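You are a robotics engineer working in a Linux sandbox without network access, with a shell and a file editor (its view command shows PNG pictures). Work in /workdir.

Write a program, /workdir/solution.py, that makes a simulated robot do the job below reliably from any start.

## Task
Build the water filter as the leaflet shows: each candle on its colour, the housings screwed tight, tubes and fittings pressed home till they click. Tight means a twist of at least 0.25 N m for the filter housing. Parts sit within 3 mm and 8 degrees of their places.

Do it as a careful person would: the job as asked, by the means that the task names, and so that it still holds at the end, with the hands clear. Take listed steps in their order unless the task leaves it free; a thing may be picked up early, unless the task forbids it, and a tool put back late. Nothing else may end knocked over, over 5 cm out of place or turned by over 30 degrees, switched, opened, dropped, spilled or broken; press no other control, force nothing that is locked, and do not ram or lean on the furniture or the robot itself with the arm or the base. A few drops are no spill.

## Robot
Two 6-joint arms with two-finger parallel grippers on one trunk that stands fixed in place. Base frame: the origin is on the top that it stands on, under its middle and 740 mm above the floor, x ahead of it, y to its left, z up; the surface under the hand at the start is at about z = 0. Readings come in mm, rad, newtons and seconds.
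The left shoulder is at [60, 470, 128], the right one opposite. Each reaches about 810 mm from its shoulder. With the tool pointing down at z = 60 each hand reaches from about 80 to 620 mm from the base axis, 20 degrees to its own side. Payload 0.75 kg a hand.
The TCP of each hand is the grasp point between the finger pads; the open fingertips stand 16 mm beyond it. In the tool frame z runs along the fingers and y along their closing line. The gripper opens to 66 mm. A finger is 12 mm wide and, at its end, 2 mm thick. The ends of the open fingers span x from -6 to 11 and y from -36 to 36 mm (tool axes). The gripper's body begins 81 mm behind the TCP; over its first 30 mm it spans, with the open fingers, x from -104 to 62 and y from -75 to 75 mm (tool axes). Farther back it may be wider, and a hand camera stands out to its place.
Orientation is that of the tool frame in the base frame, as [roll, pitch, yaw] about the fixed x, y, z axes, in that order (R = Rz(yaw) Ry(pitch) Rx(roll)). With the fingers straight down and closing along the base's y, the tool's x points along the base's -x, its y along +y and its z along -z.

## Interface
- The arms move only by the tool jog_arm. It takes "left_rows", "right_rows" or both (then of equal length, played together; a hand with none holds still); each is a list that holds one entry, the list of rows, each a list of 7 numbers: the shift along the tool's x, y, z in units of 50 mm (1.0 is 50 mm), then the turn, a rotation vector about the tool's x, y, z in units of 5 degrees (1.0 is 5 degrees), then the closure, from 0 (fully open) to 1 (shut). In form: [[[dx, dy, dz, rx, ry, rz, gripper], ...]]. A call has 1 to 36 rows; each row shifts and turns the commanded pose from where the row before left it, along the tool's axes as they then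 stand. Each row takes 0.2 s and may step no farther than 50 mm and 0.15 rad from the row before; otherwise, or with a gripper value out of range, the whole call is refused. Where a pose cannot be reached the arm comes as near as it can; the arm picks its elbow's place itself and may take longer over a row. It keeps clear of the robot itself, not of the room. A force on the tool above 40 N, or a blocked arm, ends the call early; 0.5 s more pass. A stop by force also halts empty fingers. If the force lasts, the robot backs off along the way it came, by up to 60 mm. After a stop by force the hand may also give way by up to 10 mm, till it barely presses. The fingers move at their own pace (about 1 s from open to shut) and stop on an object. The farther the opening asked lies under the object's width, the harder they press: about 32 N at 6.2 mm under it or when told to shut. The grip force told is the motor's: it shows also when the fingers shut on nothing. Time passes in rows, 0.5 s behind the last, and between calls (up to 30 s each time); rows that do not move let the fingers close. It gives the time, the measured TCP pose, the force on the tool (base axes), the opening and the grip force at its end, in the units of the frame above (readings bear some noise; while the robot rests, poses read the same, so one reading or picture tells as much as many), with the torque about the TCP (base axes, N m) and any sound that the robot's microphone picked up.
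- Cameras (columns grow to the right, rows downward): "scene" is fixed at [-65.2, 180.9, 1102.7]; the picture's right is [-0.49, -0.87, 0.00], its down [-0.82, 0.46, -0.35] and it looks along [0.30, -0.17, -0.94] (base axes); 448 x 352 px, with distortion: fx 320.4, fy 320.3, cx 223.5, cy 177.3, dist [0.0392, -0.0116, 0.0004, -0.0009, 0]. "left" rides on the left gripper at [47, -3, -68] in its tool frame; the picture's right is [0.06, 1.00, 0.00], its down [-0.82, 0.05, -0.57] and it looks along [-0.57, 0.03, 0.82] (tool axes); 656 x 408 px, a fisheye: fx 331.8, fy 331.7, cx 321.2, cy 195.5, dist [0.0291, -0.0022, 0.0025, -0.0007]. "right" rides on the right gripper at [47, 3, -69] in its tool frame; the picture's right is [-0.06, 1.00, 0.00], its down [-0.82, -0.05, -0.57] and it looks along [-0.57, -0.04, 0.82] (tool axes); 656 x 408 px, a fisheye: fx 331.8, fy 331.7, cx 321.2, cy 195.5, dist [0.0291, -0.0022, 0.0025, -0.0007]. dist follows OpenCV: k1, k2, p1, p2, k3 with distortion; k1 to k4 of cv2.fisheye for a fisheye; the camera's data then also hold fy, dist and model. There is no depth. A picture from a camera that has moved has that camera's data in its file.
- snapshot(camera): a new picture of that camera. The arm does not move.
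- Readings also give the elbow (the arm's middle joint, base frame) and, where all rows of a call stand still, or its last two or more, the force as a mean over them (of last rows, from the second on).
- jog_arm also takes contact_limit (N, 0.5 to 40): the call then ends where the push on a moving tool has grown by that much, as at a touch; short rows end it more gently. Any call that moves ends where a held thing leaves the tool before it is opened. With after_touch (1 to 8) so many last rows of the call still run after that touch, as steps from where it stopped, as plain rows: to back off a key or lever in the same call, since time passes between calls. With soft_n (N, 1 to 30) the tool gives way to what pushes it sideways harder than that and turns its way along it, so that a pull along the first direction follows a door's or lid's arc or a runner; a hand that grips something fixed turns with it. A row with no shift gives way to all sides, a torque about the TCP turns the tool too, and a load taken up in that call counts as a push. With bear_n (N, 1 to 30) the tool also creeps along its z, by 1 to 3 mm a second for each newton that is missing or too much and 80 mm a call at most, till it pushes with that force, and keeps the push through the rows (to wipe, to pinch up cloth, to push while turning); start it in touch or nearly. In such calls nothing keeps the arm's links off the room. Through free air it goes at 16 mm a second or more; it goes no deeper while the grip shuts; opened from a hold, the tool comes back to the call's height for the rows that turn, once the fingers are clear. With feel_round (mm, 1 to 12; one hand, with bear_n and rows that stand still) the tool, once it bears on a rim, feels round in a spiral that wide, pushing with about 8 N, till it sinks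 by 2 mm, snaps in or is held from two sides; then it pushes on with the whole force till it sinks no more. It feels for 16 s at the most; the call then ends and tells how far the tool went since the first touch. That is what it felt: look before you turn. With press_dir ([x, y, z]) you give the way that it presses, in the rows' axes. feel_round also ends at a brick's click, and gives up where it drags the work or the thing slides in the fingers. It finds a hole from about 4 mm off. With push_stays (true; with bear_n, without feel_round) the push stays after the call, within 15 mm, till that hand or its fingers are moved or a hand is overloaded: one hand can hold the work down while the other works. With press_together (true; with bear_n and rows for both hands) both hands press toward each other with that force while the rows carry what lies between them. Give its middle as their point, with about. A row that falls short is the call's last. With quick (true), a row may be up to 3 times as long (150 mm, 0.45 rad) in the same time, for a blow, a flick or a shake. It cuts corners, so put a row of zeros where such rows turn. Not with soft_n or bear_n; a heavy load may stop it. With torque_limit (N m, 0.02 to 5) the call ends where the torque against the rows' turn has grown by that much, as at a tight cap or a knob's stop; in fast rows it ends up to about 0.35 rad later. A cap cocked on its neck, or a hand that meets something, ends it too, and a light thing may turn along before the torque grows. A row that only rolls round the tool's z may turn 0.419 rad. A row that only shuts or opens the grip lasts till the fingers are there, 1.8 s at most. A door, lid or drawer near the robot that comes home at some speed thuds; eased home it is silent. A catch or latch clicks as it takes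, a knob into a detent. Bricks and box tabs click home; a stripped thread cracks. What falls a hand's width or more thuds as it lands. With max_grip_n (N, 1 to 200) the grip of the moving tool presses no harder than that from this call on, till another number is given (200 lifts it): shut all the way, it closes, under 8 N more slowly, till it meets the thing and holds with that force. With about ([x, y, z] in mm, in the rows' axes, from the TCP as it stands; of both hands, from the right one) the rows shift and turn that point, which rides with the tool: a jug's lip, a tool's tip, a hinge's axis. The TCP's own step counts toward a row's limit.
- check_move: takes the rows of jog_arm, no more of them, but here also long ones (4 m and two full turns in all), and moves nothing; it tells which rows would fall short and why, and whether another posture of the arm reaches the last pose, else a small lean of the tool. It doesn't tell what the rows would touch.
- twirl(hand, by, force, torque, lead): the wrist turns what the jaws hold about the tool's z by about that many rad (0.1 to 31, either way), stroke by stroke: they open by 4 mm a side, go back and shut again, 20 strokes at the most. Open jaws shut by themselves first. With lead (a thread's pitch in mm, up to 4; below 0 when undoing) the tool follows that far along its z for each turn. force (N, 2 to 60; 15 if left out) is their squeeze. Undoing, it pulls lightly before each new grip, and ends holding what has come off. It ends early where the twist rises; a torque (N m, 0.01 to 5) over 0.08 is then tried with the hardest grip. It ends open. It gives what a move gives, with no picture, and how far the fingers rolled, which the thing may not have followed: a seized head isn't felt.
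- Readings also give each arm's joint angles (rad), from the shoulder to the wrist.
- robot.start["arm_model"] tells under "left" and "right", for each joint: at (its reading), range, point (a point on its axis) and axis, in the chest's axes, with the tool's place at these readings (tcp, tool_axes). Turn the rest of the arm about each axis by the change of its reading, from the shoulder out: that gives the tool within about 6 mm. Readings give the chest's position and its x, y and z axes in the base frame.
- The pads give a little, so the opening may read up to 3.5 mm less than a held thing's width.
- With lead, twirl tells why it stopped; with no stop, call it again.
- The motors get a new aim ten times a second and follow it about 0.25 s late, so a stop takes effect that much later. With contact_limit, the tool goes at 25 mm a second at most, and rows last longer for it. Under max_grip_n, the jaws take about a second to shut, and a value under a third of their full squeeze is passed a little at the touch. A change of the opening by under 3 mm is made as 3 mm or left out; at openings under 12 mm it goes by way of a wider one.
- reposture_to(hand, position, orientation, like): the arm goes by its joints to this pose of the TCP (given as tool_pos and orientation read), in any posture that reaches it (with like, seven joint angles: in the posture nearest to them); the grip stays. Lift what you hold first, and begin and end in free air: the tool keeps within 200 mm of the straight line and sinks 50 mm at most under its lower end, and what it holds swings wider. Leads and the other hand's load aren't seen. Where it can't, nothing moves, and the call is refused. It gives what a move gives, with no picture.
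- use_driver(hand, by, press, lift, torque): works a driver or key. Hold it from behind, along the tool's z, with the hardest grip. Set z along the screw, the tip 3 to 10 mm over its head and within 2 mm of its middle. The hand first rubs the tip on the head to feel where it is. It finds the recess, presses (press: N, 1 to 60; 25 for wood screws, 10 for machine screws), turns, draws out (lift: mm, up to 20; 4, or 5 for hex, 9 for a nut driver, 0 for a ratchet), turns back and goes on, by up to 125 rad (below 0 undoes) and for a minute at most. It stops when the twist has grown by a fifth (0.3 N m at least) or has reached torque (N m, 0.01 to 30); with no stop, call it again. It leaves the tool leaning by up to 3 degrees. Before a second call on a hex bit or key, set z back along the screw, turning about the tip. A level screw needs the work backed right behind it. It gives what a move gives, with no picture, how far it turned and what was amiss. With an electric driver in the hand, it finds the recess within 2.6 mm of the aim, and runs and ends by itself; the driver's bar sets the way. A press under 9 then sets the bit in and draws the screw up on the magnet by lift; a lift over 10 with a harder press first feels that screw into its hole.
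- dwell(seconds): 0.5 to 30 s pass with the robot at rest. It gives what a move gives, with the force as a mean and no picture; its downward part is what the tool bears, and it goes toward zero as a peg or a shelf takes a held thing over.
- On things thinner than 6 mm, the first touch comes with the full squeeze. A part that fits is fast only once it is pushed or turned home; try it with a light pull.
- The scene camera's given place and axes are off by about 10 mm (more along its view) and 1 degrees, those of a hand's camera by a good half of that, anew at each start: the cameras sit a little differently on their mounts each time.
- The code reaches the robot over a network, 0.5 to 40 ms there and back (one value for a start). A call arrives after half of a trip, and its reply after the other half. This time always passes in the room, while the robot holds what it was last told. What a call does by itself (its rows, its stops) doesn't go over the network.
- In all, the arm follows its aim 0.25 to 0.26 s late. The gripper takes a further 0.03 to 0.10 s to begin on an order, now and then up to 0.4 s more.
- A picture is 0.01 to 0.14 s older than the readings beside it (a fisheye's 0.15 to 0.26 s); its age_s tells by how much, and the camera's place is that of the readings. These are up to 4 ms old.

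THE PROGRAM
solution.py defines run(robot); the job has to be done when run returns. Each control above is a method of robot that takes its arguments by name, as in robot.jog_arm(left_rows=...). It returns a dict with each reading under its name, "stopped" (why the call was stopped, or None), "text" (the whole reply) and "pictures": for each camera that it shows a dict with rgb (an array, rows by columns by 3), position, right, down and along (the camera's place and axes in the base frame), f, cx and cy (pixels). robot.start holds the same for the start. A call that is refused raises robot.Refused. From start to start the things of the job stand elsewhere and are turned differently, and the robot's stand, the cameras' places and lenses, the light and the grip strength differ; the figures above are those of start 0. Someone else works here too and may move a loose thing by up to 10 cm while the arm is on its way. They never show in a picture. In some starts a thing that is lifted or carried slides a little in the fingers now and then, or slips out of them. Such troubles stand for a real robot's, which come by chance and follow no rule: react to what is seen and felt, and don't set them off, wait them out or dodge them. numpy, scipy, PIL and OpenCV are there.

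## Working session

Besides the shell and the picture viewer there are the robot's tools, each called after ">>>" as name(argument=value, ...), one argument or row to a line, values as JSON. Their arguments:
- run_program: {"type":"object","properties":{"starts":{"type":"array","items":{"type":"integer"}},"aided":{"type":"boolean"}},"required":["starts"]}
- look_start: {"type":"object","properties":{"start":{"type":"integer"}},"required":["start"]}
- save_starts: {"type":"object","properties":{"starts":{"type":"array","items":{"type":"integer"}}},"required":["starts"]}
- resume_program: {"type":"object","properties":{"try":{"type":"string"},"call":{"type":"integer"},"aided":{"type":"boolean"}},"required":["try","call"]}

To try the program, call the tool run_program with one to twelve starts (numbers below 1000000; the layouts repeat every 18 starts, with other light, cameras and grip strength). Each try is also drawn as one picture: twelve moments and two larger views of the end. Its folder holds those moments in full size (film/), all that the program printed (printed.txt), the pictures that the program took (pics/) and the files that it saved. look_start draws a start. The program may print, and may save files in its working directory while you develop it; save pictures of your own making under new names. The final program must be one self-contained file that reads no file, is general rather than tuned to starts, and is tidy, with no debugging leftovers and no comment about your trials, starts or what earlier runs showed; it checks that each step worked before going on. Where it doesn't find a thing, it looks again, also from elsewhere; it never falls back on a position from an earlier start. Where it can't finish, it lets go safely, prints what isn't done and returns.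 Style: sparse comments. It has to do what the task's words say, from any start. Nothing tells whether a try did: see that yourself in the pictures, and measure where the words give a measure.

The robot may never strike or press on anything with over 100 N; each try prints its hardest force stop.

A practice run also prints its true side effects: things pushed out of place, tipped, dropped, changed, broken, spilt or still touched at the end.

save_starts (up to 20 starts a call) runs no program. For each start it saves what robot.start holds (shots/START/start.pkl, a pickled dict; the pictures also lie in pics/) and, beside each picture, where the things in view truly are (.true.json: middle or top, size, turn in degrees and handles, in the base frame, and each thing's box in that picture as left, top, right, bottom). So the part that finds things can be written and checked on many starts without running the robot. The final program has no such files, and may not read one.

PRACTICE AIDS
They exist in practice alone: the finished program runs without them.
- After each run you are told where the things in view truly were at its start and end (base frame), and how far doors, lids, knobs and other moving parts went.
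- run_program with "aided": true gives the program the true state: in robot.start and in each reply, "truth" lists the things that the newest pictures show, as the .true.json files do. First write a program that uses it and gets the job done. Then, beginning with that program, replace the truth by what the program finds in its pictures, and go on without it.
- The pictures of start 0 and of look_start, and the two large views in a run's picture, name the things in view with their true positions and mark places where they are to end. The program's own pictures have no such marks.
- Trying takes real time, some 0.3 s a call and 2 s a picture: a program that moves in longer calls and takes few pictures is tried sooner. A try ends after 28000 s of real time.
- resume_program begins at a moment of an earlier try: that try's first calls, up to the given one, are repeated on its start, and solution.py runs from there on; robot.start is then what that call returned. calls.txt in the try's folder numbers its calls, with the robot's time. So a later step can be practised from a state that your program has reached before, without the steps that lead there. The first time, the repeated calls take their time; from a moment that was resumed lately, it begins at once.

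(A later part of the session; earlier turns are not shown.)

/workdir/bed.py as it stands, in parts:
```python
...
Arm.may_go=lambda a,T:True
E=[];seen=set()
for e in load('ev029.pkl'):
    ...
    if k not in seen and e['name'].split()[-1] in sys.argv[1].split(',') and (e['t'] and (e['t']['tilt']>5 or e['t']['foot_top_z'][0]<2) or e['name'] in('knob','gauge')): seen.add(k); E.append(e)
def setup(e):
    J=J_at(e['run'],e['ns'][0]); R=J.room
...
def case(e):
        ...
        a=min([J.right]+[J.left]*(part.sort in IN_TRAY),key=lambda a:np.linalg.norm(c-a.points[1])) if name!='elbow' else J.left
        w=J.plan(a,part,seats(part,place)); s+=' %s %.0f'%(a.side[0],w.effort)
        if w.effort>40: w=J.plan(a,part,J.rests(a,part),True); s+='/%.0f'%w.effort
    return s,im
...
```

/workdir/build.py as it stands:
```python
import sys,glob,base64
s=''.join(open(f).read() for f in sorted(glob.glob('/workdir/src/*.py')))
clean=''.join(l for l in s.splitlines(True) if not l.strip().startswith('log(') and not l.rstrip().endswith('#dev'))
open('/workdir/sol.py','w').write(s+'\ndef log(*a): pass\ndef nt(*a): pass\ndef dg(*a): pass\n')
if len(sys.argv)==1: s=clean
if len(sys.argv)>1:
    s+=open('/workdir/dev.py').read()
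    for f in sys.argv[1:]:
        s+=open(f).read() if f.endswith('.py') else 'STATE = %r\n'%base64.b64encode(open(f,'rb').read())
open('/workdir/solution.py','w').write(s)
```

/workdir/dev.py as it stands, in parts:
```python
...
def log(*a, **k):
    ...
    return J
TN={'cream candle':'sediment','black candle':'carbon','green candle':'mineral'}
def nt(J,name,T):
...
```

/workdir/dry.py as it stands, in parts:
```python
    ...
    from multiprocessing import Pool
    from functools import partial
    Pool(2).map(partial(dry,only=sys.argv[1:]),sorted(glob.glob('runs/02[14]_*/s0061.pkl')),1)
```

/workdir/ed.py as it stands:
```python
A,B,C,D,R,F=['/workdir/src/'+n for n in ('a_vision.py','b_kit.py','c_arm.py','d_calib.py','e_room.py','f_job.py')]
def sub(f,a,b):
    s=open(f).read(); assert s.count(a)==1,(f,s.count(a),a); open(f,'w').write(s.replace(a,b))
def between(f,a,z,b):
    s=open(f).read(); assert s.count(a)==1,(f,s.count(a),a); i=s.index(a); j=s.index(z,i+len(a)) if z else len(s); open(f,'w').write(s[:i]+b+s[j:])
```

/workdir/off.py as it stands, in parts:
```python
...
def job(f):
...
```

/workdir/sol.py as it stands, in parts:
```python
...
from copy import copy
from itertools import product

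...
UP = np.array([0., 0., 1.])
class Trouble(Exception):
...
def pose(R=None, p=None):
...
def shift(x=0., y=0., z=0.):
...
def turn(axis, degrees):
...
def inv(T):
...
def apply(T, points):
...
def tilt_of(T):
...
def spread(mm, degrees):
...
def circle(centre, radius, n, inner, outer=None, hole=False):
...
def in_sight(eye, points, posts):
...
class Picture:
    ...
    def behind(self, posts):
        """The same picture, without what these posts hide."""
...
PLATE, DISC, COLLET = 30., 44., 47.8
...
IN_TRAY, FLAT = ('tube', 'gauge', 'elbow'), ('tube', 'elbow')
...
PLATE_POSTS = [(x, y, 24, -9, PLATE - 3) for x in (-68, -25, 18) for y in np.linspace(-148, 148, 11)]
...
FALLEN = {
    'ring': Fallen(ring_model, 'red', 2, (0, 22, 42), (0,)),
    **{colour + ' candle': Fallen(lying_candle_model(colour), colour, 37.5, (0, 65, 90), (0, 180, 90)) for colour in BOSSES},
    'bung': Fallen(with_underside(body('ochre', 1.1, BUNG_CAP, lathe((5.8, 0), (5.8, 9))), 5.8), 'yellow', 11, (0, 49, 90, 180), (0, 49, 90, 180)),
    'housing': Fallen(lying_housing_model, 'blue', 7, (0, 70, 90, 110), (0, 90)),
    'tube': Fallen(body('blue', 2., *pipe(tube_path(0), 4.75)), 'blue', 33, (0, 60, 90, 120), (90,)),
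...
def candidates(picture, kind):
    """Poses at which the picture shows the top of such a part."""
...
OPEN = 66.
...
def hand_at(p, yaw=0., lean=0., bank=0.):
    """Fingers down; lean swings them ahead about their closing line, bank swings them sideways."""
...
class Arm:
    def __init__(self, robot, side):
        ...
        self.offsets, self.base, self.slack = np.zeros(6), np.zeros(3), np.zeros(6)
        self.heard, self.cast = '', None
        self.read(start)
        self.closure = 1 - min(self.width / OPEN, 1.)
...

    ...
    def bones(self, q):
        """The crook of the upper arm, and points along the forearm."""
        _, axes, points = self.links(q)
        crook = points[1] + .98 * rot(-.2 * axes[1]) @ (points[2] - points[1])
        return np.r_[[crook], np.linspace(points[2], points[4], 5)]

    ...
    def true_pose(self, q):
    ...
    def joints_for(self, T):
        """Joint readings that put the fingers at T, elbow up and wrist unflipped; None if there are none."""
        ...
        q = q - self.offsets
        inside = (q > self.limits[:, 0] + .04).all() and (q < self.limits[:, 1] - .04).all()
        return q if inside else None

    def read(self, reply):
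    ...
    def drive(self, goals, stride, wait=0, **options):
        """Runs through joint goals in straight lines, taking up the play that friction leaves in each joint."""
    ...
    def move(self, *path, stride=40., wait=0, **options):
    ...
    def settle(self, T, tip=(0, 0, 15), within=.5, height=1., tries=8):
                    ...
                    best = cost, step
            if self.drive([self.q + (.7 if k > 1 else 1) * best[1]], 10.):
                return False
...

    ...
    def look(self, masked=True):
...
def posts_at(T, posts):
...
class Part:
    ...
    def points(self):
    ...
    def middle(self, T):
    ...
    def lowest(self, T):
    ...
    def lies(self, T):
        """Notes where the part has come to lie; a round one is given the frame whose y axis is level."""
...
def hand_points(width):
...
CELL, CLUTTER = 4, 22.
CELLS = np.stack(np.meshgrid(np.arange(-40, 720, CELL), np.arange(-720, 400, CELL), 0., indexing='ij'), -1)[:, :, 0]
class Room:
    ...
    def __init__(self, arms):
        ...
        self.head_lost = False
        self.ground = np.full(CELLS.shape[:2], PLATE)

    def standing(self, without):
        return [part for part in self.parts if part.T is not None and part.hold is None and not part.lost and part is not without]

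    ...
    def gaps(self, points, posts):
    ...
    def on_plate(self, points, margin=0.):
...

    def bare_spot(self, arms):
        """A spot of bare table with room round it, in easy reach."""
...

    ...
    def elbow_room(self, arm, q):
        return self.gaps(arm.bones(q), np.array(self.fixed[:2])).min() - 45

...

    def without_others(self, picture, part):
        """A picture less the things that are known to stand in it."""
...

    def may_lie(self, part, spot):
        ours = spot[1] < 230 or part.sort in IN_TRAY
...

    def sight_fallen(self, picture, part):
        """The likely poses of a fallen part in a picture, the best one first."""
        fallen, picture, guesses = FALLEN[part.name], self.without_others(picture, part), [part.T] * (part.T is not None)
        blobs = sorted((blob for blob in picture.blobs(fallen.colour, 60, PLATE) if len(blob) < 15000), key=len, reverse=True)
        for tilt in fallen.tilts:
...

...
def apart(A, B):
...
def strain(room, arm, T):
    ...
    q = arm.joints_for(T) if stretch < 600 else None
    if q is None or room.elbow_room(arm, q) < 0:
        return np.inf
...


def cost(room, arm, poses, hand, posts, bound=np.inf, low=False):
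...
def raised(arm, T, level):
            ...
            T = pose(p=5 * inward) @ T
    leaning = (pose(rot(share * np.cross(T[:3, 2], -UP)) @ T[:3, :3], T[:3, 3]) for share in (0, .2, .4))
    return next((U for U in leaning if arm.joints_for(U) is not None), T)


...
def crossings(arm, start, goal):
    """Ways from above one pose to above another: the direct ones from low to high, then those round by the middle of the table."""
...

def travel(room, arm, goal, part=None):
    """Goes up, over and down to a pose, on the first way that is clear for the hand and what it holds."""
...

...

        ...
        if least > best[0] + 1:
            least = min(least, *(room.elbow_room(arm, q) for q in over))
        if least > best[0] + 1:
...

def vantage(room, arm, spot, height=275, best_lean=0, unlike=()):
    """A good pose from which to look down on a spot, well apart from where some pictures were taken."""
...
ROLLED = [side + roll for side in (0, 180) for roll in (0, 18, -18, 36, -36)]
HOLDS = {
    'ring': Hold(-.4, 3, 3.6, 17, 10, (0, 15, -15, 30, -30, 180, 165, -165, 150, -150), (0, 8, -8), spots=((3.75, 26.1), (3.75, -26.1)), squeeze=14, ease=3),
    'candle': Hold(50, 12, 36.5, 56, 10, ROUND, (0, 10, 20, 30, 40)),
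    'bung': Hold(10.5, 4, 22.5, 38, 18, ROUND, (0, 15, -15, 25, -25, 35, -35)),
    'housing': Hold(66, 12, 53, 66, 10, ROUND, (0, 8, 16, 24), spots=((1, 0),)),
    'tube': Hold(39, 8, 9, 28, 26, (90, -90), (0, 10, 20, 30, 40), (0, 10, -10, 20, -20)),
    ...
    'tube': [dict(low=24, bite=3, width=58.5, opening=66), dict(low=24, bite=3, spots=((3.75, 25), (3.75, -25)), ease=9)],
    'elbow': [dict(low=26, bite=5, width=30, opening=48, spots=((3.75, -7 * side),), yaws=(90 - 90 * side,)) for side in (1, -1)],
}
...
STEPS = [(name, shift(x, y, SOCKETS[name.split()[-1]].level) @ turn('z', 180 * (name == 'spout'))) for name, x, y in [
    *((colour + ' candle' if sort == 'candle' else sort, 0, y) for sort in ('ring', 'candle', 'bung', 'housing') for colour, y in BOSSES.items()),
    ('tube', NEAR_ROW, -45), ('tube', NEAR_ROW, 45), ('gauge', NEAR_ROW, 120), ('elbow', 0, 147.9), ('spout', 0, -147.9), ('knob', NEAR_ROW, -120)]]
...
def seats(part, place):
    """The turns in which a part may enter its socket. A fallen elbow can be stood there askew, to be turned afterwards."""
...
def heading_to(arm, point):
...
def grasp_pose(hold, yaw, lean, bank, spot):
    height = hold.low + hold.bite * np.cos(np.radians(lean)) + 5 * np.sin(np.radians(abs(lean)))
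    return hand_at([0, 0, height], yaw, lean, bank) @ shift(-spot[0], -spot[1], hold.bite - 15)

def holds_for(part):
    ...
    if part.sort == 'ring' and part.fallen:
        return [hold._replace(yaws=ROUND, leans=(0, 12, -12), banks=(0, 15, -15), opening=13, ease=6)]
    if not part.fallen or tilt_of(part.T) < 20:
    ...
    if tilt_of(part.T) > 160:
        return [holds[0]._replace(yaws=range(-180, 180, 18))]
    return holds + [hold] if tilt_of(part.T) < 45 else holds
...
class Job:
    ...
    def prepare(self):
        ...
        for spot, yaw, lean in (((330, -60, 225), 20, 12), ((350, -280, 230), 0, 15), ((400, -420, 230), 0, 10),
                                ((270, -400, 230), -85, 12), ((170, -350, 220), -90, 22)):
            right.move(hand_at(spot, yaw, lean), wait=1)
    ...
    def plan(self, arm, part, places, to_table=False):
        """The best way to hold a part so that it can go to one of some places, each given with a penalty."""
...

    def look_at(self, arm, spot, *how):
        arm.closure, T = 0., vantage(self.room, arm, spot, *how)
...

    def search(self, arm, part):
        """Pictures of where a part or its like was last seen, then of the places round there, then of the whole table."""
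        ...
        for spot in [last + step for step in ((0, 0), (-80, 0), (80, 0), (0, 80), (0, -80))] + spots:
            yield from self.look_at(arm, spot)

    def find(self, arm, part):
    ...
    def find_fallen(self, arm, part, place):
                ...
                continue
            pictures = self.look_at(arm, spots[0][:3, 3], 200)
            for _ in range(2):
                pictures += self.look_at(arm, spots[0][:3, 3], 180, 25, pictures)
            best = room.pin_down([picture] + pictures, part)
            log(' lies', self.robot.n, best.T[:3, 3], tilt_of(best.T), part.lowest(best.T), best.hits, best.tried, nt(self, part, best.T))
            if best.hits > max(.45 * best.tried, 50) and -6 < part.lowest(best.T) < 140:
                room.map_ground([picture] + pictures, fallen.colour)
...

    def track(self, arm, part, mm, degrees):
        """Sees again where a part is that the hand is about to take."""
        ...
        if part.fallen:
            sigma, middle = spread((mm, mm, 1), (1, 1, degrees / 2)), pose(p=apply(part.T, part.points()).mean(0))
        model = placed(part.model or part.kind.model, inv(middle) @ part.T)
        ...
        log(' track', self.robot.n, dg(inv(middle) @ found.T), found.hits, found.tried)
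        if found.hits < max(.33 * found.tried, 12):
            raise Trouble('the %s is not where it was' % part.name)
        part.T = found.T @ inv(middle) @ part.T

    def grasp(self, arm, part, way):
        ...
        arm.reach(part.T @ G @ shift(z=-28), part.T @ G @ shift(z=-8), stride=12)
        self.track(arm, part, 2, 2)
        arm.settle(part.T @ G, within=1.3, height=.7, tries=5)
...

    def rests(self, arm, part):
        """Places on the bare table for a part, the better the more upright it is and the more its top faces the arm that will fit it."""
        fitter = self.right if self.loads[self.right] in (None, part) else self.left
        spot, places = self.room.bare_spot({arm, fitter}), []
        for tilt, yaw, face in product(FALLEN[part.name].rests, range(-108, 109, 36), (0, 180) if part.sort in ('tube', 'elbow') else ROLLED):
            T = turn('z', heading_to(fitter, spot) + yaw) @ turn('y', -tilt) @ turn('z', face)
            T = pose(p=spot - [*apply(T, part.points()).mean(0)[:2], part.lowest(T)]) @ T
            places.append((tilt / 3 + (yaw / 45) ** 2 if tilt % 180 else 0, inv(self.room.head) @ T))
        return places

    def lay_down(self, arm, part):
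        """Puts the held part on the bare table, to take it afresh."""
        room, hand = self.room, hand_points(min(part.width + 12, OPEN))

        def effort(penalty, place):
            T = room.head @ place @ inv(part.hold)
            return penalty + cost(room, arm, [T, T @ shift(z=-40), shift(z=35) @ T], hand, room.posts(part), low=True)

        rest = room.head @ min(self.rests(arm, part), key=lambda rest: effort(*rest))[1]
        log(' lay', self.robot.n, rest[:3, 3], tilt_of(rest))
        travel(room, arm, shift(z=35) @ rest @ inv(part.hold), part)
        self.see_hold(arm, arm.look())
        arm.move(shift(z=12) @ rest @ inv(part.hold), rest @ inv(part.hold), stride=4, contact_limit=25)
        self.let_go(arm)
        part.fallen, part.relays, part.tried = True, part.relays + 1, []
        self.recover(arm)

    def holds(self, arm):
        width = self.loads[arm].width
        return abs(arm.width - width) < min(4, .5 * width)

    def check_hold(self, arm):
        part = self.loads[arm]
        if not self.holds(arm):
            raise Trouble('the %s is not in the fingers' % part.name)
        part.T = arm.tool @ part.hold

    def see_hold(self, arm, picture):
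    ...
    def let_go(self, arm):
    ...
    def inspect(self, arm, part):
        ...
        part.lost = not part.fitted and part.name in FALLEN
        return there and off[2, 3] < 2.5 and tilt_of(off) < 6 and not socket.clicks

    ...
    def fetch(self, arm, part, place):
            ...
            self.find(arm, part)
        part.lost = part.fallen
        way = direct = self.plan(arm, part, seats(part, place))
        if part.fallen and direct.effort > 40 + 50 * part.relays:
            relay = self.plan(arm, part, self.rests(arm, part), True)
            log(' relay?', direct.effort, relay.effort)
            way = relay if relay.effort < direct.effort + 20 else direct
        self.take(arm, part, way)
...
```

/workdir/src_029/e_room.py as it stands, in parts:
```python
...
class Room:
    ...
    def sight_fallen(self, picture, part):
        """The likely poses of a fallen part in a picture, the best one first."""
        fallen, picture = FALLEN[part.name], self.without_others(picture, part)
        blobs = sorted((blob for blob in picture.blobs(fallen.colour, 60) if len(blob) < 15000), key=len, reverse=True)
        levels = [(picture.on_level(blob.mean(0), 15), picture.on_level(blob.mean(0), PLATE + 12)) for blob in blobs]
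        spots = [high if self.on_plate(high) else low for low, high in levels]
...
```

```bash
cd /workdir && cat > e6.py <<'EOF'
from ed import *
sub(C,"        self.heard, self.cast = '', None\n","        self.heard, self.cast, self.elbow_room = '', None, None\n")
sub(C,'''        """The crook of the upper arm, and points along the forearm."""''','''        """Both ends of the crook of the upper arm, and points along the forearm."""''')
sub(C,"return np.r_[[crook], np.linspace","return np.r_[[crook - 38 * axes[1], crook + 38 * axes[1]], np.linspace")
sub(C,"""        inside = (q > self.limits[:, 0] + .04).all() and (q < self.limits[:, 1] - .04).all()
        return q if inside else None
""","""        inside = (q > self.limits[:, 0] + .04).all() and (q < self.limits[:, 1] - .04).all()
        return q if inside and q[4] > .3 and abs(q[3]) < 1.45 and self.elbow_room(q) > -7 else None
""")
sub(C,"            if self.drive([self.q + (.7 if k > 1 else 1) * best[1]], 10.):","            if self.drive([self.q + min(.7 if k > 1 else 1, .12 / np.abs(best[1]).max()) * best[1]], 10.):")
sub(R,"""        self.ground = np.full(CELLS.shape[:2], PLATE)
""","""        self.ground = np.full(CELLS.shape[:2], PLATE)
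        for arm in arms:
            arm.elbow_room = partial(self.elbow_room, arm)
""")
sub(A,"from itertools import product","from functools import partial\nfrom itertools import product")
sub(R,"        return self.gaps(arm.bones(q), np.array(self.fixed[:2])).min() - 45","        return (self.gaps(arm.bones(q), np.array(self.fixed[:2])) - np.repeat([20, 45], [2, 5])).min()")
sub(R,"if q is None or room.elbow_room(arm, q) < 0:","if q is None or arm.elbow_room(q) < 0 or q[4] < .4:")
sub(R,"room.elbow_room(arm, q) for q in over","arm.elbow_room(q) for q in over")
sub(R,"for share in (0, .2, .4))","for share in (0, .2, .4, .7, 1))")
sub(R,"        fallen, picture, guesses = FALLEN[part.name], self.without_others(picture, part), [part.T] * (part.T is not None)\n",
"""        fallen, picture = FALLEN[part.name], self.without_others(picture, part)
        guesses = [T for T in [part.T, *candidates(picture, part.kind)[:2]] if T is not None and self.may_lie(part, T[:3, 3])]
""")
between(R,"def vantage(","",'''def vantage(room, arm, spot, height=275, best_lean=0, unlike=(), sought=None):
    """A good pose from which to look down on a spot, well apart from where some pictures were taken."""
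    hand, posts, best = hand_points(OPEN), room.posts(), (np.inf, None)
    target, screens = circle([*spot[:2], 8 + PLATE * room.on_plate([*spot[:2], 0])], 12, 6, None).points, room.blinds(sought)
    for lean in (0, 15, 30, -15):
        for yaw in range(-180, 180, 20):
            T = hand_at([*spot[:2], 0], yaw, lean)
            sight = T[:3, :3] @ [-.33, 0, 1]
            T[:3, 3] += sight * height / sight[2] - T[:3, :3] @ arm.mount[:3, 3]
            score = ((lean - best_lean) / 15) ** 2 + sum((max(200 - apart(T @ arm.mount, p.camera), 0) / 50) ** 2 for p in unlike)
            score += 20 * np.mean(~in_sight((T @ arm.mount)[:3, 3], target, screens)) if sought else 0
            score += cost(room, arm, [T], hand, posts, best[0] - score)
            if score < best[0]:
                best = score, T
    return best[1] if best[0] < 70 else None
''')
between(R,"    def without_others(self","    def may_lie",'''    def blinds(self, part):
        """All that is known to stand about, as posts that may hide a part."""
        others = [other.posts() + [0, 0, 1.5, 0, 0] for other in self.standing(part)]
        return np.concatenate([self.fixed, posts_at(self.head, PLATE_POSTS), *others])

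''')
s=open(R).read().replace("self.without_others(picture, part)","picture.behind(self.blinds(part))"); open(R,'w').write(s)
sub(F,"((170, -350, 220), -90, 22)","((175, -343, 220), -90, 23)")
between(F,"    def look_at(","    def search(",'''    def look_at(self, arm, spot, *how, **more):
        """A picture of a spot, or none if the arm cannot get to see it."""
        arm.closure, T = 0., vantage(self.room, arm, spot, *how, **more)
        way = None if T is None else route(self.room, arm, T)
        if way is None:
            return []
        follow(arm, way)
        return [arm.look()]

''')
sub(F,"            yield from self.look_at(arm, spot)\n","            yield from self.look_at(arm, spot, sought=part if part.lost else None)\n")
sub(F,"self.look_at(arm, spots[0][:3, 3], 200)","self.look_at(arm, spots[0][:3, 3], 200, sought=part)")
sub(F,"180, 25, pictures)","180, 25, pictures, part)")
between(R,"def travel(room","def vantage",'''def route(room, arm, goal, part=None):
    """Joint goals up, over and down to a pose, on the first way that is clear for the hand and what it holds."""
    posts, hand, start = room.posts(part), hand_points(max(arm.width, OPEN * (1 - arm.closure))), arm.tool
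    load = apply(part.hold, part.points()) if part else hand[:12]
    last, best = arm.joints_for(goal), (-12, None)
    floor = 45 if all(other.fitted for other in room.parts if other.name == 'housing') else 100
    ends = [min(room.spare(T, hand, posts), 0) for T in (start, goal)]

    def spare(T):
        away = min(apart(T, start), apart(T, goal), 40)
        wanted = min(10, *(end + .1 * np.linalg.norm(T[:3, 3] - E[:3, 3]) * (away > 5) for end, E in zip(ends, (start, goal))))
        below = min(room.gaps(apply(T, load), posts).min(), apply(T, load)[:, 2].min() - floor) - .4 * away if away > 5 else np.inf
        return min(room.spare(T, hand, posts) - wanted, below)

    for over in crossings(arm, start, goal) if last is not None else ():
        poses, least = [arm.true_pose(q) for q in over], np.inf
        for T in poses + [*np.linspace(start, poses[0], 5)[1:-1], *np.linspace(goal, poses[-1], 5)[1:-1]]:
            least = min(least, spare(T)) if least > best[0] else least
        if least > best[0] + 1:
            least = min(least, *(2 * arm.elbow_room(q) for q in [*over, *np.linspace(over[-1], last, 5)[1:-1]]))
        if least > best[0] + 1:
            best = least, [*over[:-1:2], over[-1], last]
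        if best[0] > -1:
            break
    if best[0] < -1: log(' tight way', best[0], noway(room, arm, goal, part))  #dev
    return best[1]


def follow(arm, way):
    if way is None:
        raise Trouble('there is no clear way for the %s arm' % arm.side)
    if arm.drive([q for q, before in zip(way, [arm.q] + way) if np.abs(q - before).max() > 1e-4] or way[-1:], 45., wait=1):
        raise Trouble('the %s arm was stopped on its way' % arm.side)


def travel(room, arm, goal, part=None):
    follow(arm, route(room, arm, goal, part))


''')
sub(F,"""        if found.hits < max(.33 * found.tried, 12):
            raise Trouble('the %s is not where it was' % part.name)
        part.T = found.T @ inv(middle) @ part.T
""","""        if found.hits >= max((.25 if part.fallen else .33) * found.tried, 12):
            part.T = found.T @ inv(middle) @ part.T
        elif needed:
            raise Trouble('the %s is not where it was' % part.name)
""")
sub(F,"def track(self, arm, part, mm, degrees):","def track(self, arm, part, mm, degrees, needed=True):")
sub(F,"self.track(arm, part, 2, 2)","self.track(arm, part, 2, 2, len(part.tried) < 2)")
sub(F,"spread((mm, mm, 1), (1, 1, degrees / 2)), pose(p=apply(part.T, part.points()).mean(0))","spread((mm, mm, .3), (.3, .3, degrees / 3)), part.middle(part.T)")
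sub(F,"        part.lost = part.fallen\n","        part.lost = part.fallen or len(part.tried) > 1 and part.name in FALLEN\n")
sub(F,"banks=(0, 15, -15), opening=13","banks=(0, 15, -15, 35, -35), opening=13")
sub(F,"""    'elbow': [dict(low=26, bite=5, width=30, opening=48, spots=((3.75, -7 * side),), yaws=(90 - 90 * side,)) for side in (1, -1)],""",
"""    'elbow': [*(dict(low=26, bite=5, width=30, opening=opening, spots=((3.75, -7 * side),), yaws=(90 - 90 * side,))
                for side in (1, -1) for opening in (48, 38)), dict(low=8, bite=3, width=9, opening=22)],""")
EOF
python3 e6.py && cat >> dev.py <<'EOF'
def noway(room,arm,goal,part):
    pickle.dump((arm.side,arm.q,arm.width,goal,part and (part.name,part.hold),room.posts(part)),open('w%04d.pkl'%arm.robot.n,'wb')); return arm.robot.n
EOF
sed -i 's/def dg(\*a): pass/def dg(*a): pass\\ndef noway(*a): pass/' build.py && python3 build.py exp.py && cat > t19.py <<'EOF'
from off import *
import sys
Arm.may_go=lambda a,T:True
def row(a):
    name,n,y=a
    J=job(sorted(glob.glob('runs/028_start40/s0*.pkl'))[n]); R=J.room; part=[p for p in R.parts if p.name==name and not p.done][0]; place=STEPS[n][1]; s=''
    arm=J.left if name in('elbow','gauge') else J.right
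    for x in (160,230,300,370,440):
        spot=np.array([x,y,0.])
        if R.on_plate(spot,15): s+='    .'; continue
        for p in R.parts:
            if not p.fitted: p.T=None
        R.ground[:]=np.where(R.on_plate(CELLS.reshape(-1,3)),30,0).reshape(R.ground.shape)
        T=turn('z',heading_to(arm,spot))@turn('y',-90); T=pose(p=spot-[*part.middle(T)[:2,3],part.lowest(T)])@T; part.lies(T)
        s+='%5.0f'%J.plan(arm,part,seats(part,place)).effort
    return '%s %5d %s'%(name[:5],y,s)
from multiprocessing import Pool
print('\n'.join(Pool(2).map(row,[(nm,n,y) for nm,n in (('black candle',4),('bung',7),('tube',12),('tube',13)) for y in (-480,-400,-300,-200,-100)]+[(nm,n,y) for nm,n in (('gauge',14),('elbow',15)) for y in (0,60,120,180)])))
EOF
OMP_NUM_THREADS=1 python3 t19.py
```

```text
black  -480   inf  108  inf  inf  inf
black  -400   inf   38  inf  inf  inf
black  -300    36    .    .  inf  inf
black  -200   inf    .    .  inf  inf
black  -100   inf    .    .  inf   49
bung  -480   inf  inf  inf  inf  inf
bung  -400   inf  256  inf  inf  inf
bung  -300   105    .    .  inf  inf
bung  -200   inf    .    .  inf  inf
bung  -100   inf    .    .  inf  inf
tube  -480   inf  inf  inf  inf  inf
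tube  -400   inf  inf  inf  inf  inf
tube  -300   inf    .    .  inf  inf
tube  -200   inf    .    .  inf  inf
tube  -100   inf    .    .  inf  inf
tube  -480   inf  inf  inf  inf  inf
tube  -400   inf  inf  inf  inf  inf
tube  -300   inf    .    .  inf  inf
tube  -200   inf    .    .  inf  inf
tube  -100   inf    .    .  inf  inf
gauge     0   inf    .    .   33   29
gauge    60   inf  inf  inf   33   33
gauge   120   inf  inf  inf  inf   33
gauge   180   inf  inf  inf  inf  inf
elbow     0   inf    .    .  inf  inf
elbow    60   inf  inf  inf  inf  inf
elbow   120   inf  inf  inf  inf  inf
elbow   180   inf  inf  inf  inf  inf
```

```bash
cd /workdir && cat > t19.py <<'EOF'
from off import *
import sys
Arm.may_go=lambda a,T:True
def row(a):
    name,n,x,y=a
    J=job(sorted(glob.glob('runs/028_start40/s0*.pkl'))[n]); R=J.room; part=[p for p in R.parts if p.name==name and not p.done][0]; place=STEPS[n][1]; s=''
    arm=J.left if name in('elbow','gauge') else J.right; spot=np.array([x,y,0.])
    for yaw in range(-135,181,45):
        for p in R.parts:
            if not p.fitted: p.T=None
        R.ground[:]=np.where(R.on_plate(CELLS.reshape(-1,3)),30,0).reshape(R.ground.shape); e=[]
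        for face in (0,180) if name in FLAT else (0,):
            T=turn('z',heading_to(arm,spot)+yaw)@turn('y',-90)@turn('z',face); T=pose(p=spot-[*part.middle(T)[:2,3],part.lowest(T)])@T; part.lies(T)
            e.append(J.plan(arm,part,seats(part,place)).effort)
        s+=' %.0f'%min(e)
    return '%s%d %d,%d:%s'%(name[:5],n,x,y,s.replace('inf','-'))
from multiprocessing import Pool
print('\n'.join(Pool(2).map(row,[(nm,n,*p) for nm,n in (('cream candle',3),('green candle',5),('bung',6),('bung',8),('tube',12),('tube',13)) for p in ((160,-270),(160,-170),(300,-400),(400,-400),(400,-200))]+[(nm,n,*p) for nm,n in (('gauge',14),('elbow',15)) for p in ((170,100),(300,60),(400,0))],1)))
EOF
OMP_NUM_THREADS=1 python3 t19.py
```

```text
cream3 160,-270: 14 14 18 36 20 38 46 21
cream3 160,-170: 15 14 16 - 24 85 72 20
cream3 300,-400: 22 22 20 - 16 16 14 16
cream3 400,-400: 16 14 18 - 16 16 14 15
cream3 400,-200: 18 18 99 - 18 20 - -
green5 160,-270: 13 13 17 35 19 38 44 20
green5 160,-170: 14 13 15 - 24 107 72 19
green5 300,-400: 21 21 19 - 16 15 14 17
green5 400,-400: 15 13 17 - 15 17 13 16
green5 400,-200: 20 31 - - 17 19 - -
bung6 160,-270: 24 25 29 45 33 114 154 35
bung6 160,-170: 29 25 26 - 34 196 162 32
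bung6 300,-400: 35 81 75 - 27 31 24 25
bung6 400,-400: 29 29 33 - 26 31 24 28
bung6 400,-200: 30 45 - - 30 33 - -
bung8 160,-270: 21 21 24 - 130 108 113 30
bung8 160,-170: 206 26 22 - 79 138 113 107
bung8 300,-400: 52 123 59 - 216 28 21 25
bung8 400,-400: 145 193 38 - 23 26 21 25
bung8 400,-200: 331 - - - 313 315 - -
tube12 160,-270: 20 20 24 - 32 179 138 222
tube12 160,-170: 21 20 21 - 25 169 243 24
tube12 300,-400: 156 170 24 - 21 22 20 22
tube12 400,-400: 21 23 24 - 22 21 20 20
tube12 400,-200: 79 - - - 26 24 - -
tube13 160,-270: 20 20 23 - 32 205 309 222
tube13 160,-170: 21 20 22 - 158 310 297 24
tube13 300,-400: 156 170 24 - 21 22 20 22
tube13 400,-400: 21 23 24 - 21 21 20 20
tube13 400,-200: 79 - - - 26 24 - -
gauge14 170,100: 17 14 15 - 16 25 19 29
gauge14 300,60: 31 14 15 - 15 17 81 -
gauge14 400,0: - 27 14 33 26 306 - -
elbow15 170,100: 50 48 49 - 50 - 51 396
elbow15 300,60: 158 48 48 - 49 54 - -
elbow15 400,0: - - 47 - 400 - - -
```

```bash
cd /workdir && cat > e7.py <<'EOF'
from ed import *
between(F,"    def rests(self","    def holds(self",'''    def rests(self, arm, part):
        """Places on the bare table for a part, the better the more upright it is and the easier it is taken from there."""
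        room, fitter = self.room, self.right if self.loads[self.right] in (None, part) else self.left
        fitter = arm if part.sort == 'gauge' else fitter
        spot, hand, places = room.bare_spot({arm, fitter}), hand_points(HOLDS[part.sort].opening + 10), []
        for tilt, yaw in product(FALLEN[part.name].rests, range(0, 360, 36)):
            slant = 0 if tilt == 180 and part.sort == 'candle' else tilt
            again = hand_at(spot + 15 * UP, yaw, slant % 180 / 2)
            penalty = 15 + slant / 3 + cost(room, fitter, [again, again @ shift(z=-50)], hand, room.posts(part), low=True)
            for face in (0, 180) if part.sort in FLAT else ROLLED:
                T = turn('z', yaw) @ turn('y', -tilt) @ turn('z', face)
                places.append((min(penalty, 200), inv(room.head) @ pose(p=spot - [*part.middle(T)[:2, 3], part.lowest(T)]) @ T))
        return sorted(places, key=lambda place: place[0])

    def lay_down(self, arm, part):
        """Puts the held part on the bare table, to take it afresh."""
        room, hand = self.room, hand_points(min(part.width + 12, OPEN))

        def effort(penalty, place):
            T = room.head @ place @ inv(part.hold)
            return penalty + cost(room, arm, [T, T @ shift(z=-40), shift(z=35) @ T], hand, room.posts(part), low=True)

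        for _, place in sorted(self.rests(arm, part), key=lambda rest: effort(*rest))[:8]:
            rest = room.head @ place
            way = route(room, arm, shift(z=35) @ rest @ inv(part.hold), part)
            if way:
                break
        log(' lay', self.robot.n, rest[:3, 3], tilt_of(rest))
        follow(arm, way)
        self.see_hold(arm, arm.look())
        arm.move(shift(z=12) @ rest @ inv(part.hold), rest @ inv(part.hold), stride=4, contact_limit=25)
        self.let_go(arm)
        part.fallen, part.relays, part.tried = True, part.relays + 1, part.tried[:1]
        self.recover(arm)

''')
sub(F,"direct.effort > 40 + 50 * part.relays","direct.effort > 60 + 50 * part.relays")
sub(F,"relay.effort < direct.effort + 20","relay.effort < direct.effort + 10")
sub(F,"best.hits > max(.45 * best.tried, 50)","best.hits > max(.45 * best.tried, 70)")
EOF
python3 e7.py && python3 build.py exp.py && OMP_NUM_THREADS=1 python3 bed.py candle,bung,tube,housing,ring,elbow,gauge,knob p > b.txt; python3 - <<'EOF'
import re
L=open('/workdir/b.txt').read().split('|');n=0
for l in L:
    m=re.search(r'>(\S+)/(\d+) t\d+>(\d+)\S* z(\S+) (\w) (\S+)',l)
    if m and float(m[1])>.45:
        e=min(map(float,m[6].split('/')))
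        if e<110: n+=1
        else: print(l.split()[0],'t'+m[3],'z'+m[4],m[5],m[6],end=' | ')
print(n,'fine',L[-1][-12:])
EOF
```

```text
Still running in the background as job /tmp/bash_jobs.1000/3fc01ea641fc (pid 9292).
```

```bash
cat /tmp/bash_jobs.1000/3fc01ea641fc/stdout /tmp/bash_jobs.1000/3fc01ea641fc/stderr; cd /workdir; cat rn.py; python3 rn.py 029 | tail -20
```

```text
50/1167 t90 z-1 r inf/150 | 51/871 t90 z-0 l inf/305 | 53/883 t180 z0 r inf/inf | 53/954 t49 z0 r 132/326 | 53/2024 t90 z0 l 148/218 | 53/2085 t90 z-0 l 156/172 | 53/2160 t90 z1 r inf/169 | 53/2172 t90 z1 r inf/169 | 54/1545 t90 z-1 l inf/217 | 54/1578 t90 z-0 l inf/217 | 55/1370 t90 z-2 l inf/219 | 55/1400 t90 z0 l inf/218 | 55/1883 t90 z-0 l inf/220 | 55/1938 t90 z-1 l 254/219 | 55/1967 t90 z-0 l inf/221 | 56/91 t59 z-0 r 195/126 | 56/336 t90 z-0 r 362/386 | 56/511 t49 z-1 r 324/224 | 56/1180 t90 z20 l inf/165 | 56/1374 t92 z19 l inf/270 | 57/655 t180 z-0 r inf/inf | 57/909 t180 z0 r inf/inf | 57/1533 t21 z-9 r inf/363 | 58/333 t90 z1 r 238/219 | 58/778 t180 z30 r inf/157 | 58/1381 t90 z-0 l inf/219 | 58/1414 t90 z-0 l inf/217 | 58/1545 t90 z-1 l inf/217 | 59/856 t90 z-1 l 321/217 | 59/977 t90 z-2 l inf/220 | 60/550 t180 z-0 r inf/inf | 94 fine  2 12s each

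import sys,re,glob
import numpy as np
def nums(s): return [float(x) for x in re.findall(r'-?\d+\.?\d*',s)]
for f in sorted(glob.glob(f'runs/{sys.argv[1]}*/log.txt')):
    for sec in open(f).read().split('===== ring')[1:]:
        sec=sec.split('=====')[0]
        if 'nudge' not in sec: continue
        out=f.split('/')[1][9:]
        for l in sec.split('\n'):
            if l.startswith(' AFTER'):
                a=nums(l); t=np.hypot(*a[4:6]); o=np.array([-a[5],a[4]])/t
                out+='\n   %d: t%.0f hi%.1f o%.1f >'%(a[0],t,32.8+a[3]+26.2*np.sin(np.radians(t)),a[1:3]@o-2*np.sin(np.radians(t))) if a[3]>2.4 or t>6 else ' HOME'
            if l.startswith(' nudge'):
                a=nums(l); out+=' (z%.1f F%.0f t%.0f)'%(55-a[2],a[8],a[13] if len(a)>13 else -1)
        print(out.replace('\n  ','',1))
52 161: t19 hi50.5 o-1.3 > (z49.2 F16 t13) (z49.1 F10 t12) (z49.0 F10 t12)
   176: t11 hi46.7 o0.2 > (z47.8 F8 t11) (z45.9 F6 t13) (z45.8 F4 t13)
   193: t13 hi47.6 o-0.4 > (z46.8 F3 t10) (z44.8 F4 t12) (z42.4 F4 t10) (z41.3 F4 t8)
   214: t2 hi40.7 o0.4 > (z45.5 F3 t7) (z44.4 F2 t0) (z42.7 F0 t0) (z38.5 F2 t0) HOME
53 95: t8 hi44.4 o0.3 > (z45.3 F5 t8) (z41.9 F-1 t0) (z40.7 F0 t0) (z38.4 F4 t0) HOME
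53 (z45.1 F3 t11) (z44.2 F3 t11) (z44.6 F10 t11) (z38.4 F5 t11) 193: t7 hi43.8 o0.5 > (z46.1 F4 t9) (z44.3 F6 t0) (z44.4 F2 t0) (z44.3 F18 t0) HOME
54 (z44.3 F5 t22) (z44.2 F6 t22) (z44.2 F10 t19) (z37.7 F2 t17) 181: t16 hi48.2 o-0.8 > (z44.0 F4 t0) (z44.0 F5 t0) (z43.6 F-2 t0) (z44.0 F21 t0) HOME
55 184: t8 hi44.5 o-0.1 > (z46.3 F5 t9) (z44.2 F5 t0) (z44.2 F6 t0) (z36.8 F3 t0) HOME
57 97: t18 hi50.2 o-1.5 > (z45.7 F3 t8) (z44.2 F1 t9) (z44.2 F5 t9) (z40.3 F3 t0) HOME
57 149: t12 hi46.3 o-0.5 > (z48.7 F13 t13) (z48.5 F17 t12) (z48.5 F16 t11)
   162: t3 hi38.4 o1.4 > (z46.3 F6 t11) (z45.6 F8 t12) (z45.2 F12 t12) (z44.7 F13 t13)
   180: t3 hi37.3 o-0.5 > (z48.3 F8 t12) (z44.5 F3 t11) (z42.4 F2 t9) (z44.1 F18 t0) HOME
58 89: t9 hi45.2 o0.2 > (z48.2 F4 t10) (z46.9 F4 t9) (z44.6 F4 t9) (z40.3 F3 t8)
   113: t8 hi43.0 o-0.2 > (z50.9 F3 t8) (z48.1 F3 t8) (z46.7 F0 t8)
   132: t7 hi43.2 o0.5 > (z47.2 F3 t8) (z45.2 F-1 t8) (z43.6 F1 t0) (z44.3 F11 t0) HOME
58 219: t9 hi44.0 o0.2 > (z44.9 F4 t8) (z44.4 F6 t0) (z44.4 F9 t0) (z36.8 F5 t0) HOME
59 145: t9 hi44.5 o0.0 > (z47.0 F6 t10) (z44.7 F1 t8) (z43.4 F2 t9) (z43.9 F6 t0) HOME
60 (z48.6 F10 t13) (z48.3 F10 t12) (z48.2 F15 t12) 170: t5 hi41.2 o0.7 > (z47.5 F5 t11) (z47.0 F5 t11) (z46.2 F8 t11)
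   184: t7 hi42.2 o-0.1 > (z46.2 F6 t13) (z45.8 F10 t13) (z45.6 F11 t13) (z35.8 F4 t12)
   200: t11 hi46.9 o-1.2 > (z46.8 F3 t10) (z44.2 F0 t12) (z44.6 F-1 t12) (z40.9 F4 t10) HOME
```

```bash
cd /workdir && cat > ra.py <<'EOF'
import sys,re,glob
import numpy as np
H=[];N=[]
for f in sorted(glob.glob(f'runs/{sys.argv[1]}*/log.txt')):
    for l in open(f):
        if l.startswith(' AFTER ring') and 'TRUE' in l:
            a=[float(x) for x in re.findall(r'-?\d+\.?\d*(?:e-\d+)?',l)]; t=np.hypot(*a[4:6]); home=a[12]<35.5 and a[11]>28
            (H if home else N).append((a[3],t,a[7]/max(a[8],1),a[8],f.split('/')[1][9:]+'/%d'%a[0],a[13]))
H.sort(reverse=True);N.sort()
print(len(H),'home:',' '.join('z%.1f t%.0f %.2f/%d %s(%d)|'%h for h in H[:6]+H[-2:]))
print(len(N),'not:',' '.join('z%.1f t%.0f %.2f/%d %s(%d)|'%h for h in N[:8]))
EOF
python3 ra.py '02[789]'
```

```text
94 home: z0.9 t1 0.74/72 38/94(0)| z0.9 t1 0.86/70 38/128(0)| z0.8 t1 0.77/69 38/162(0)| z0.8 t1 0.78/69 41/95(0)| z0.8 t1 0.74/68 55/118(0)| z0.8 t1 0.75/67 16/92(0)| z-0.2 t2 0.66/68 20/146(0)| z-0.2 t1 0.73/67 57/118(0)|
89 not: z-0.6 t11 0.65/55 51/231(20)| z2.4 t5 0.69/74 37/106(22)| z3.0 t3 0.87/47 57/180(13)| z4.3 t3 0.87/53 57/162(11)| z4.7 t1 0.89/46 29/138(10)| z5.6 t7 0.94/77 19/149(8)| z6.1 t7 0.95/57 60/184(12)| z6.1 t8 0.75/77 15/183(9)|
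```

```bash
cd /workdir && cat > e8.py <<'EOF'
from ed import *
between(R,"    def bare_spot(","    def spare(",'''    def bare_spots(self):
        """Some spots of bare table, each with the room round it."""
        room = CELL * cv2.distanceTransform(np.uint8(self.ground == 0), cv2.DIST_L2, 3)
        room = np.minimum(room, 50 + room / 10) - np.abs(CELLS - np.clip(CELLS, (150, -480, 0), (450, 150, 0))).sum(2)
        for _ in range(7):
            spot = CELLS.reshape(-1, 3)[room.argmax()]
            yield spot, room.max()
            room[np.linalg.norm(CELLS - spot, axis=2) < 80] = -np.inf

''')
between(F,"        spot, hand, places = room.bare_spot(","    def lay_down",'''        hand, posts, places = hand_points(min(HOLDS[part.sort].opening + 10, OPEN)), room.posts(part), []

        def efforts(arm, spot, lean):
            poses = [hand_at(spot + 20 * UP, yaw, lean) for yaw in range(0, 360, 36)]
            return np.minimum([cost(room, arm, [T, T @ shift(z=-50)], hand, posts, 200, True) for T in poses], 200)

        spot, _ = min(room.bare_spots(), key=lambda bare: np.sort(efforts(fitter, bare[0], 45))[:4].mean() + min(efforts(arm, bare[0], 25)) - 3 * bare[1])
        for tilt in FALLEN[part.name].rests:
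            slant = 0 if tilt == 180 and part.sort == 'candle' else tilt
            for (k, effort), face in product(enumerate(efforts(fitter, spot, slant % 180 / 2)), (0, 180) if part.sort in FLAT else ROLLED):
                T = turn('z', 36 * k) @ turn('y', -tilt) @ turn('z', face)
                places.append((15 + slant / 3 + effort, inv(room.head) @ pose(p=spot - [*part.middle(T)[:2, 3], part.lowest(T)]) @ T))
        return sorted(places, key=lambda place: place[0])

''')
sub(F,"""    height = hold.low + hold.bite * np.cos(np.radians(lean)) + 5 * np.sin(np.radians(abs(lean)))
""","""    slant = np.radians(min(abs(lean), 90))
    height = hold.low + hold.bite * np.cos(slant) + 5 * np.sin(slant)
""")
sub(F,"""        return [holds[0]._replace(yaws=range(-180, 180, 18))]""","""        return [holds[0]._replace(yaws=range(-180, 180, 18), leans=(*leans, 160, -160, 180), low=FALLEN[part.name].middle - 5)]""")
sub(F,"        return there and off[2, 3] < 2.5 and tilt_of(off) < 6 and not socket.clicks","        height, tilt = (1.7, 4) if part.sort == 'ring' else (2.5, 6)\n        return there and off[2, 3] < height and tilt_of(off) < tilt and not socket.clicks")
EOF
python3 e8.py && python3 build.py exp.py && sed -i 's/^E=\[\];seen=set()/import os; ONLY=os.environ.get("ONLY","").split()\nE=[];seen=set()/; s/^def setup(e):/if ONLY: E=[e for e in E if "%s\/%d"%(e["run"][-2:],e["ns"][-1]) in ONLY]\ndef setup(e):/' bed.py && sed -i "s/        w=J.plan(a,part,seats(part,place)); s+=/        J.loads[J.right]=R.parts[-1] if name=='elbow' else None\n        w=J.plan(a,part,seats(part,place)); s+=/; s/s+='\/%.0f'%w.effort/s+='\/%.0f'%w.effort+(' %.0f,%.0f t%.0f'%(*(R.head@w.place)[:2,3],tilt_of(w.place)) if w.hold else '')/" bed.py && ONLY="50/1167 51/871 53/883 53/954 53/2024 53/2160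 54/1545 55/1370 55/1883 56/91 56/336 56/511 56/1180 56/1374 57/655 58/333 58/778 58/1381 59/856 60/550" OMP_NUM_THREADS=1 python3 bed.py candle,bung,tube,housing,ring,elbow,gauge,knob p | sed -E 's/ [0-9.]+>[0-9.]+\/[0-9]+ t[0-9]+>/ t/g'; cat > ra2.py <<'EOF'
import sys,re,glob
import numpy as np
for sort,mid in (('candle',82),('bung',120),('housing',84)):
    H=[];N=[]
    for f in sorted(glob.glob(f'runs/{sys.argv[1]}*/log.txt')):
        for l in open(f):
            if l.startswith(' AFTER '+sort) and 'TRUE' in l:
                a=[float(x) for x in re.findall(r'-?\d+\.?\d*(?:e-\d+)?',l)]; t=np.hypot(*a[4:6]); d=(a[11]+a[12])/2-mid
                (H if abs(d)<2.1 else N).append((a[3],t,a[7]/max(a[8],1),a[8],f.split('/')[1][9:]+'/%d'%a[0],d))
    H.sort(reverse=True);N.sort()
    print(sort,len(H),'home:',' '.join('z%.1f t%.0f %.2f/%d %s(%.1f)|'%h for h in H[:3]+H[-1:]+[min(H,key=lambda h:h[2])]))
    print(len(N),'not:',' '.join('z%.1f t%.0f %.2f/%d %s(%.1f)|'%h for h in N[:4]))
EOF
python3 ra2.py '02[89]'
```

```text
50/1167 t90(91) z-1 r inf/68 200,-477 t90 | 51/871 t90(90) z-0 l inf/358 165,-152 t90 | 53/883 t180(180) z0 r inf/124 148,-208 t180 | 53/954 t49(14) z0 r 132/145 148,40 t0 | 53/2024 t90(90) z0 l 148/70 149,137 t90 | 53/2160 t90 z1 r inf/68 162,-232 t90 | 54/1545 t90(90) z-1 l inf/88 127,3 t90 | 55/1370 t90(90) z-2 l inf/74 461,104 t90 | 55/1883 t90(90) z-0 l inf/72 445,79 t90 | 56/91 t59(60) z-0 r 195/134 212,-464 t0 | 56/336 t90(90) z-0 r 362/240 182,-486 t90 | 56/511 t49(49) z-1 r 324/232 209,-415 t49 | 56/1180 t90(90) z20 l inf/91 161,-220 t90 | 56/1374 t92(90) z19 l inf/160 373,143 t90 | 57/655 t180(180) z-0 r inf/105 412,-20 t180 | 58/333 t90(90) z1 r 238/131 140,92 t90 | 58/778 t180(180) z30 r inf/96 148,-244 t180 | 58/1381 t90(90) z-0 l inf/96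 149,-25 t90 | 59/856 t90(90) z-1 l 321/70 139,188 t90 | 60/550 t180(180) z-0 r inf/376 200,-396 t180 11s each
candle 68 home: z1.1 t0 0.80/133 50/627(-0.5)| z0.9 t0 0.81/129 55/372(-0.5)| z0.8 t0 0.81/133 47/217(-0.5)| z-1.4 t2 0.85/145 59/458(-0.5)| z0.7 t2 0.43/90 49/356(-0.5)|
0 not: 
bung 59 home: z1.8 t0 1.00/70 51/559(2.0)| z1.6 t3 0.98/44 54/665(2.0)| z1.6 t1 1.00/70 52/633(1.5)| z-0.9 t1 1.00/43 44/423(-0.5)| z-0.0 t2 0.77/70 37/561(0.5)|
13 not: z-0.7 t1 0.20/70 50/707(-55.5)| z-0.3 t1 0.04/70 53/692(-111.5)| z0.0 t0 0.00/43 55/636(-108.0)| z0.0 t0 0.00/69 53/729(-81.5)|
housing 65 home: z0.4 t0 0.90/103 47/582(0.0)| z0.3 t1 0.89/100 37/865(0.0)| z0.3 t0 0.89/102 50/1139(0.0)| z-2.7 t0 0.85/101 56/809(0.0)| z-0.9 t0 0.65/102 60/1240(0.0)|
4 not: z-1.9 t1 0.75/97 49/1148(-34.0)| z-1.1 t1 0.79/100 49/1285(-34.0)| z-0.9 t1 0.77/97 57/1245(-34.0)| z-0.3 t1 0.78/100 49/1370(-34.0)|
```

```bash
cd /workdir && grep -h "AFTER bung" runs/02[89]*/log.txt | grep -o "z\[1[01][0-9].0, [0-9.]*\] tilt [0-9]*" | sort | uniq -c | tr '\n' ';' | sed 's/  */ /g'; echo; grep -B9 "AFTER bung 559" runs/029_start51/log.txt | cut -c1-190| sed 's/  */ /g';  grep -B5 "AFTER bung 665" runs/029_start54/log.txt | cut -c1-190| sed 's/  */ /g'; python3 - <<'EOF'
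import json,glob
for f in glob.glob('/workdir/shots/0/**/*.true.json',recursive=True)[:1]:
    for t in json.load(open(f)):
        if 'bung' in str(t): print(t); break
EOF
```

```text
 1 z[108.0, 145.0] tilt 48; 1 z[108.0, 146.0] tilt 56; 1 z[110.0, 132.0] tilt 9; 1 z[110.0, 134.0] tilt 13; 1 z[110.0, 146.0] tilt 54; 15 z[111.0, 128.0] tilt 0; 6 z[111.0, 128.0] tilt 1; 10 z[111.0, 129.0] tilt 1; 10 z[111.0, 129.0] tilt 2; 2 z[111.0, 130.0] tilt 3; 1 z[111.0, 130.0] tilt 4; 1 z[111.0, 130.0] tilt 5; 2 z[111.0, 131.0] tilt 5; 1 z[111.0, 132.0] tilt 9; 1 z[111.0, 144.0] tilt 62; 1 z[112.0, 129.0] tilt 0; 1 z[112.0, 129.0] tilt 1; 2 z[112.0, 130.0] tilt 2; 1 z[112.0, 130.0] tilt 3; 1 z[112.0, 131.0] tilt 4; 1 z[113.0, 130.0] tilt 0; 1 z[113.0, 130.0] tilt 1; 1 z[113.0, 131.0] tilt 2; 1 z[114.0, 131.0] tilt 0; 1 z[117.0, 138.0] tilt 9;
 head [ 0.69 -0.45 -0.52 -0.08 -0.09 -0.1 ] 144 168
 over 547 [ 0.06 -0.33 12.41 0.26 0.3 -0.18] TRUE [314.0, -182.0] z[124.0, 142.0] tilt 2 yaw -93.0
 in [ 0.57 0.88 6.26 -0.09 -0.02 -0.1 ] [-0.6 -1.5 1.9]
 hand 550 [ 0.01 0. 0.28 -0. -0.75 -0.01] 43 45
 seen [ 0.53 1.22 5.88 0.56 -0.39 -0.1 ] TRUE [314.0, -181.0] z[118.0, 136.0] tilt 2 yaw -93.0
 down [ 0.31 0.71 4.81 0.44 -0.39 -0.02] [1.2 4.4 8.7]
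 press 12 [ 0.87 2.38 2.73 0.8 -0.43 0.13] [0.5 0.8 8.6] TRUE [315.0, -180.0] z[115.0, 133.0] tilt 2 yaw -93.0
 press 16 [ 0.98 2.65 0.75 0.69 -0.38 0.14] [-1.7 -1. 12.9] TRUE [315.0, -179.0] z[113.0, 131.0] tilt 2 yaw -93.0
 head [ 0.88 -0.57 -0.63 -0.05 -0.06 -0.08] 158 198
 AFTER bung 559 [ 0.51 1.45 1.75 -0.45 -0.13 -0.08] 70 70 TRUE [315.0, -180.0] z[113.0, 131.0] tilt 2 yaw -93.0 
 press 20 [-0.17 0.21 3.4 -0.37 0.25 0.15] [ 0.2 -1.1 21.6] TRUE [309.0, -81.0] z[109.0, 144.0] tilt 44 yaw 9.0
 press 24 [-0.17 0.21 3.3 -0.37 0.25 0.15] [-0.5 2.5 22.1] TRUE [309.0, -81.0] z[109.0, 144.0] tilt 44 yaw 9.0
 press 28 [-0.09 0.57 1.09 0.07 0.1 0.17] [ 1.6 4.1 24.9] TRUE [309.0, -81.0] z[109.0, 144.0] tilt 45 yaw 7.0
 press 31 [ 0.24 0.85 -1.37 0.34 0.11 0.27] [-2. -9.5 29.8] TRUE [309.0, -81.0] z[110.0, 144.0] tilt 45 yaw 2.0
 head [ 0.28 -0.32 -0.63 -0.15 -0.17 0.16] 267 313
 AFTER bung 665 [-1.19 -0.29 1.63 -3.21 1.38 -0.36] 43 44 TRUE [306.0, -81.0] z[110.0, 134.0] tilt 13 yaw 15.0 
```

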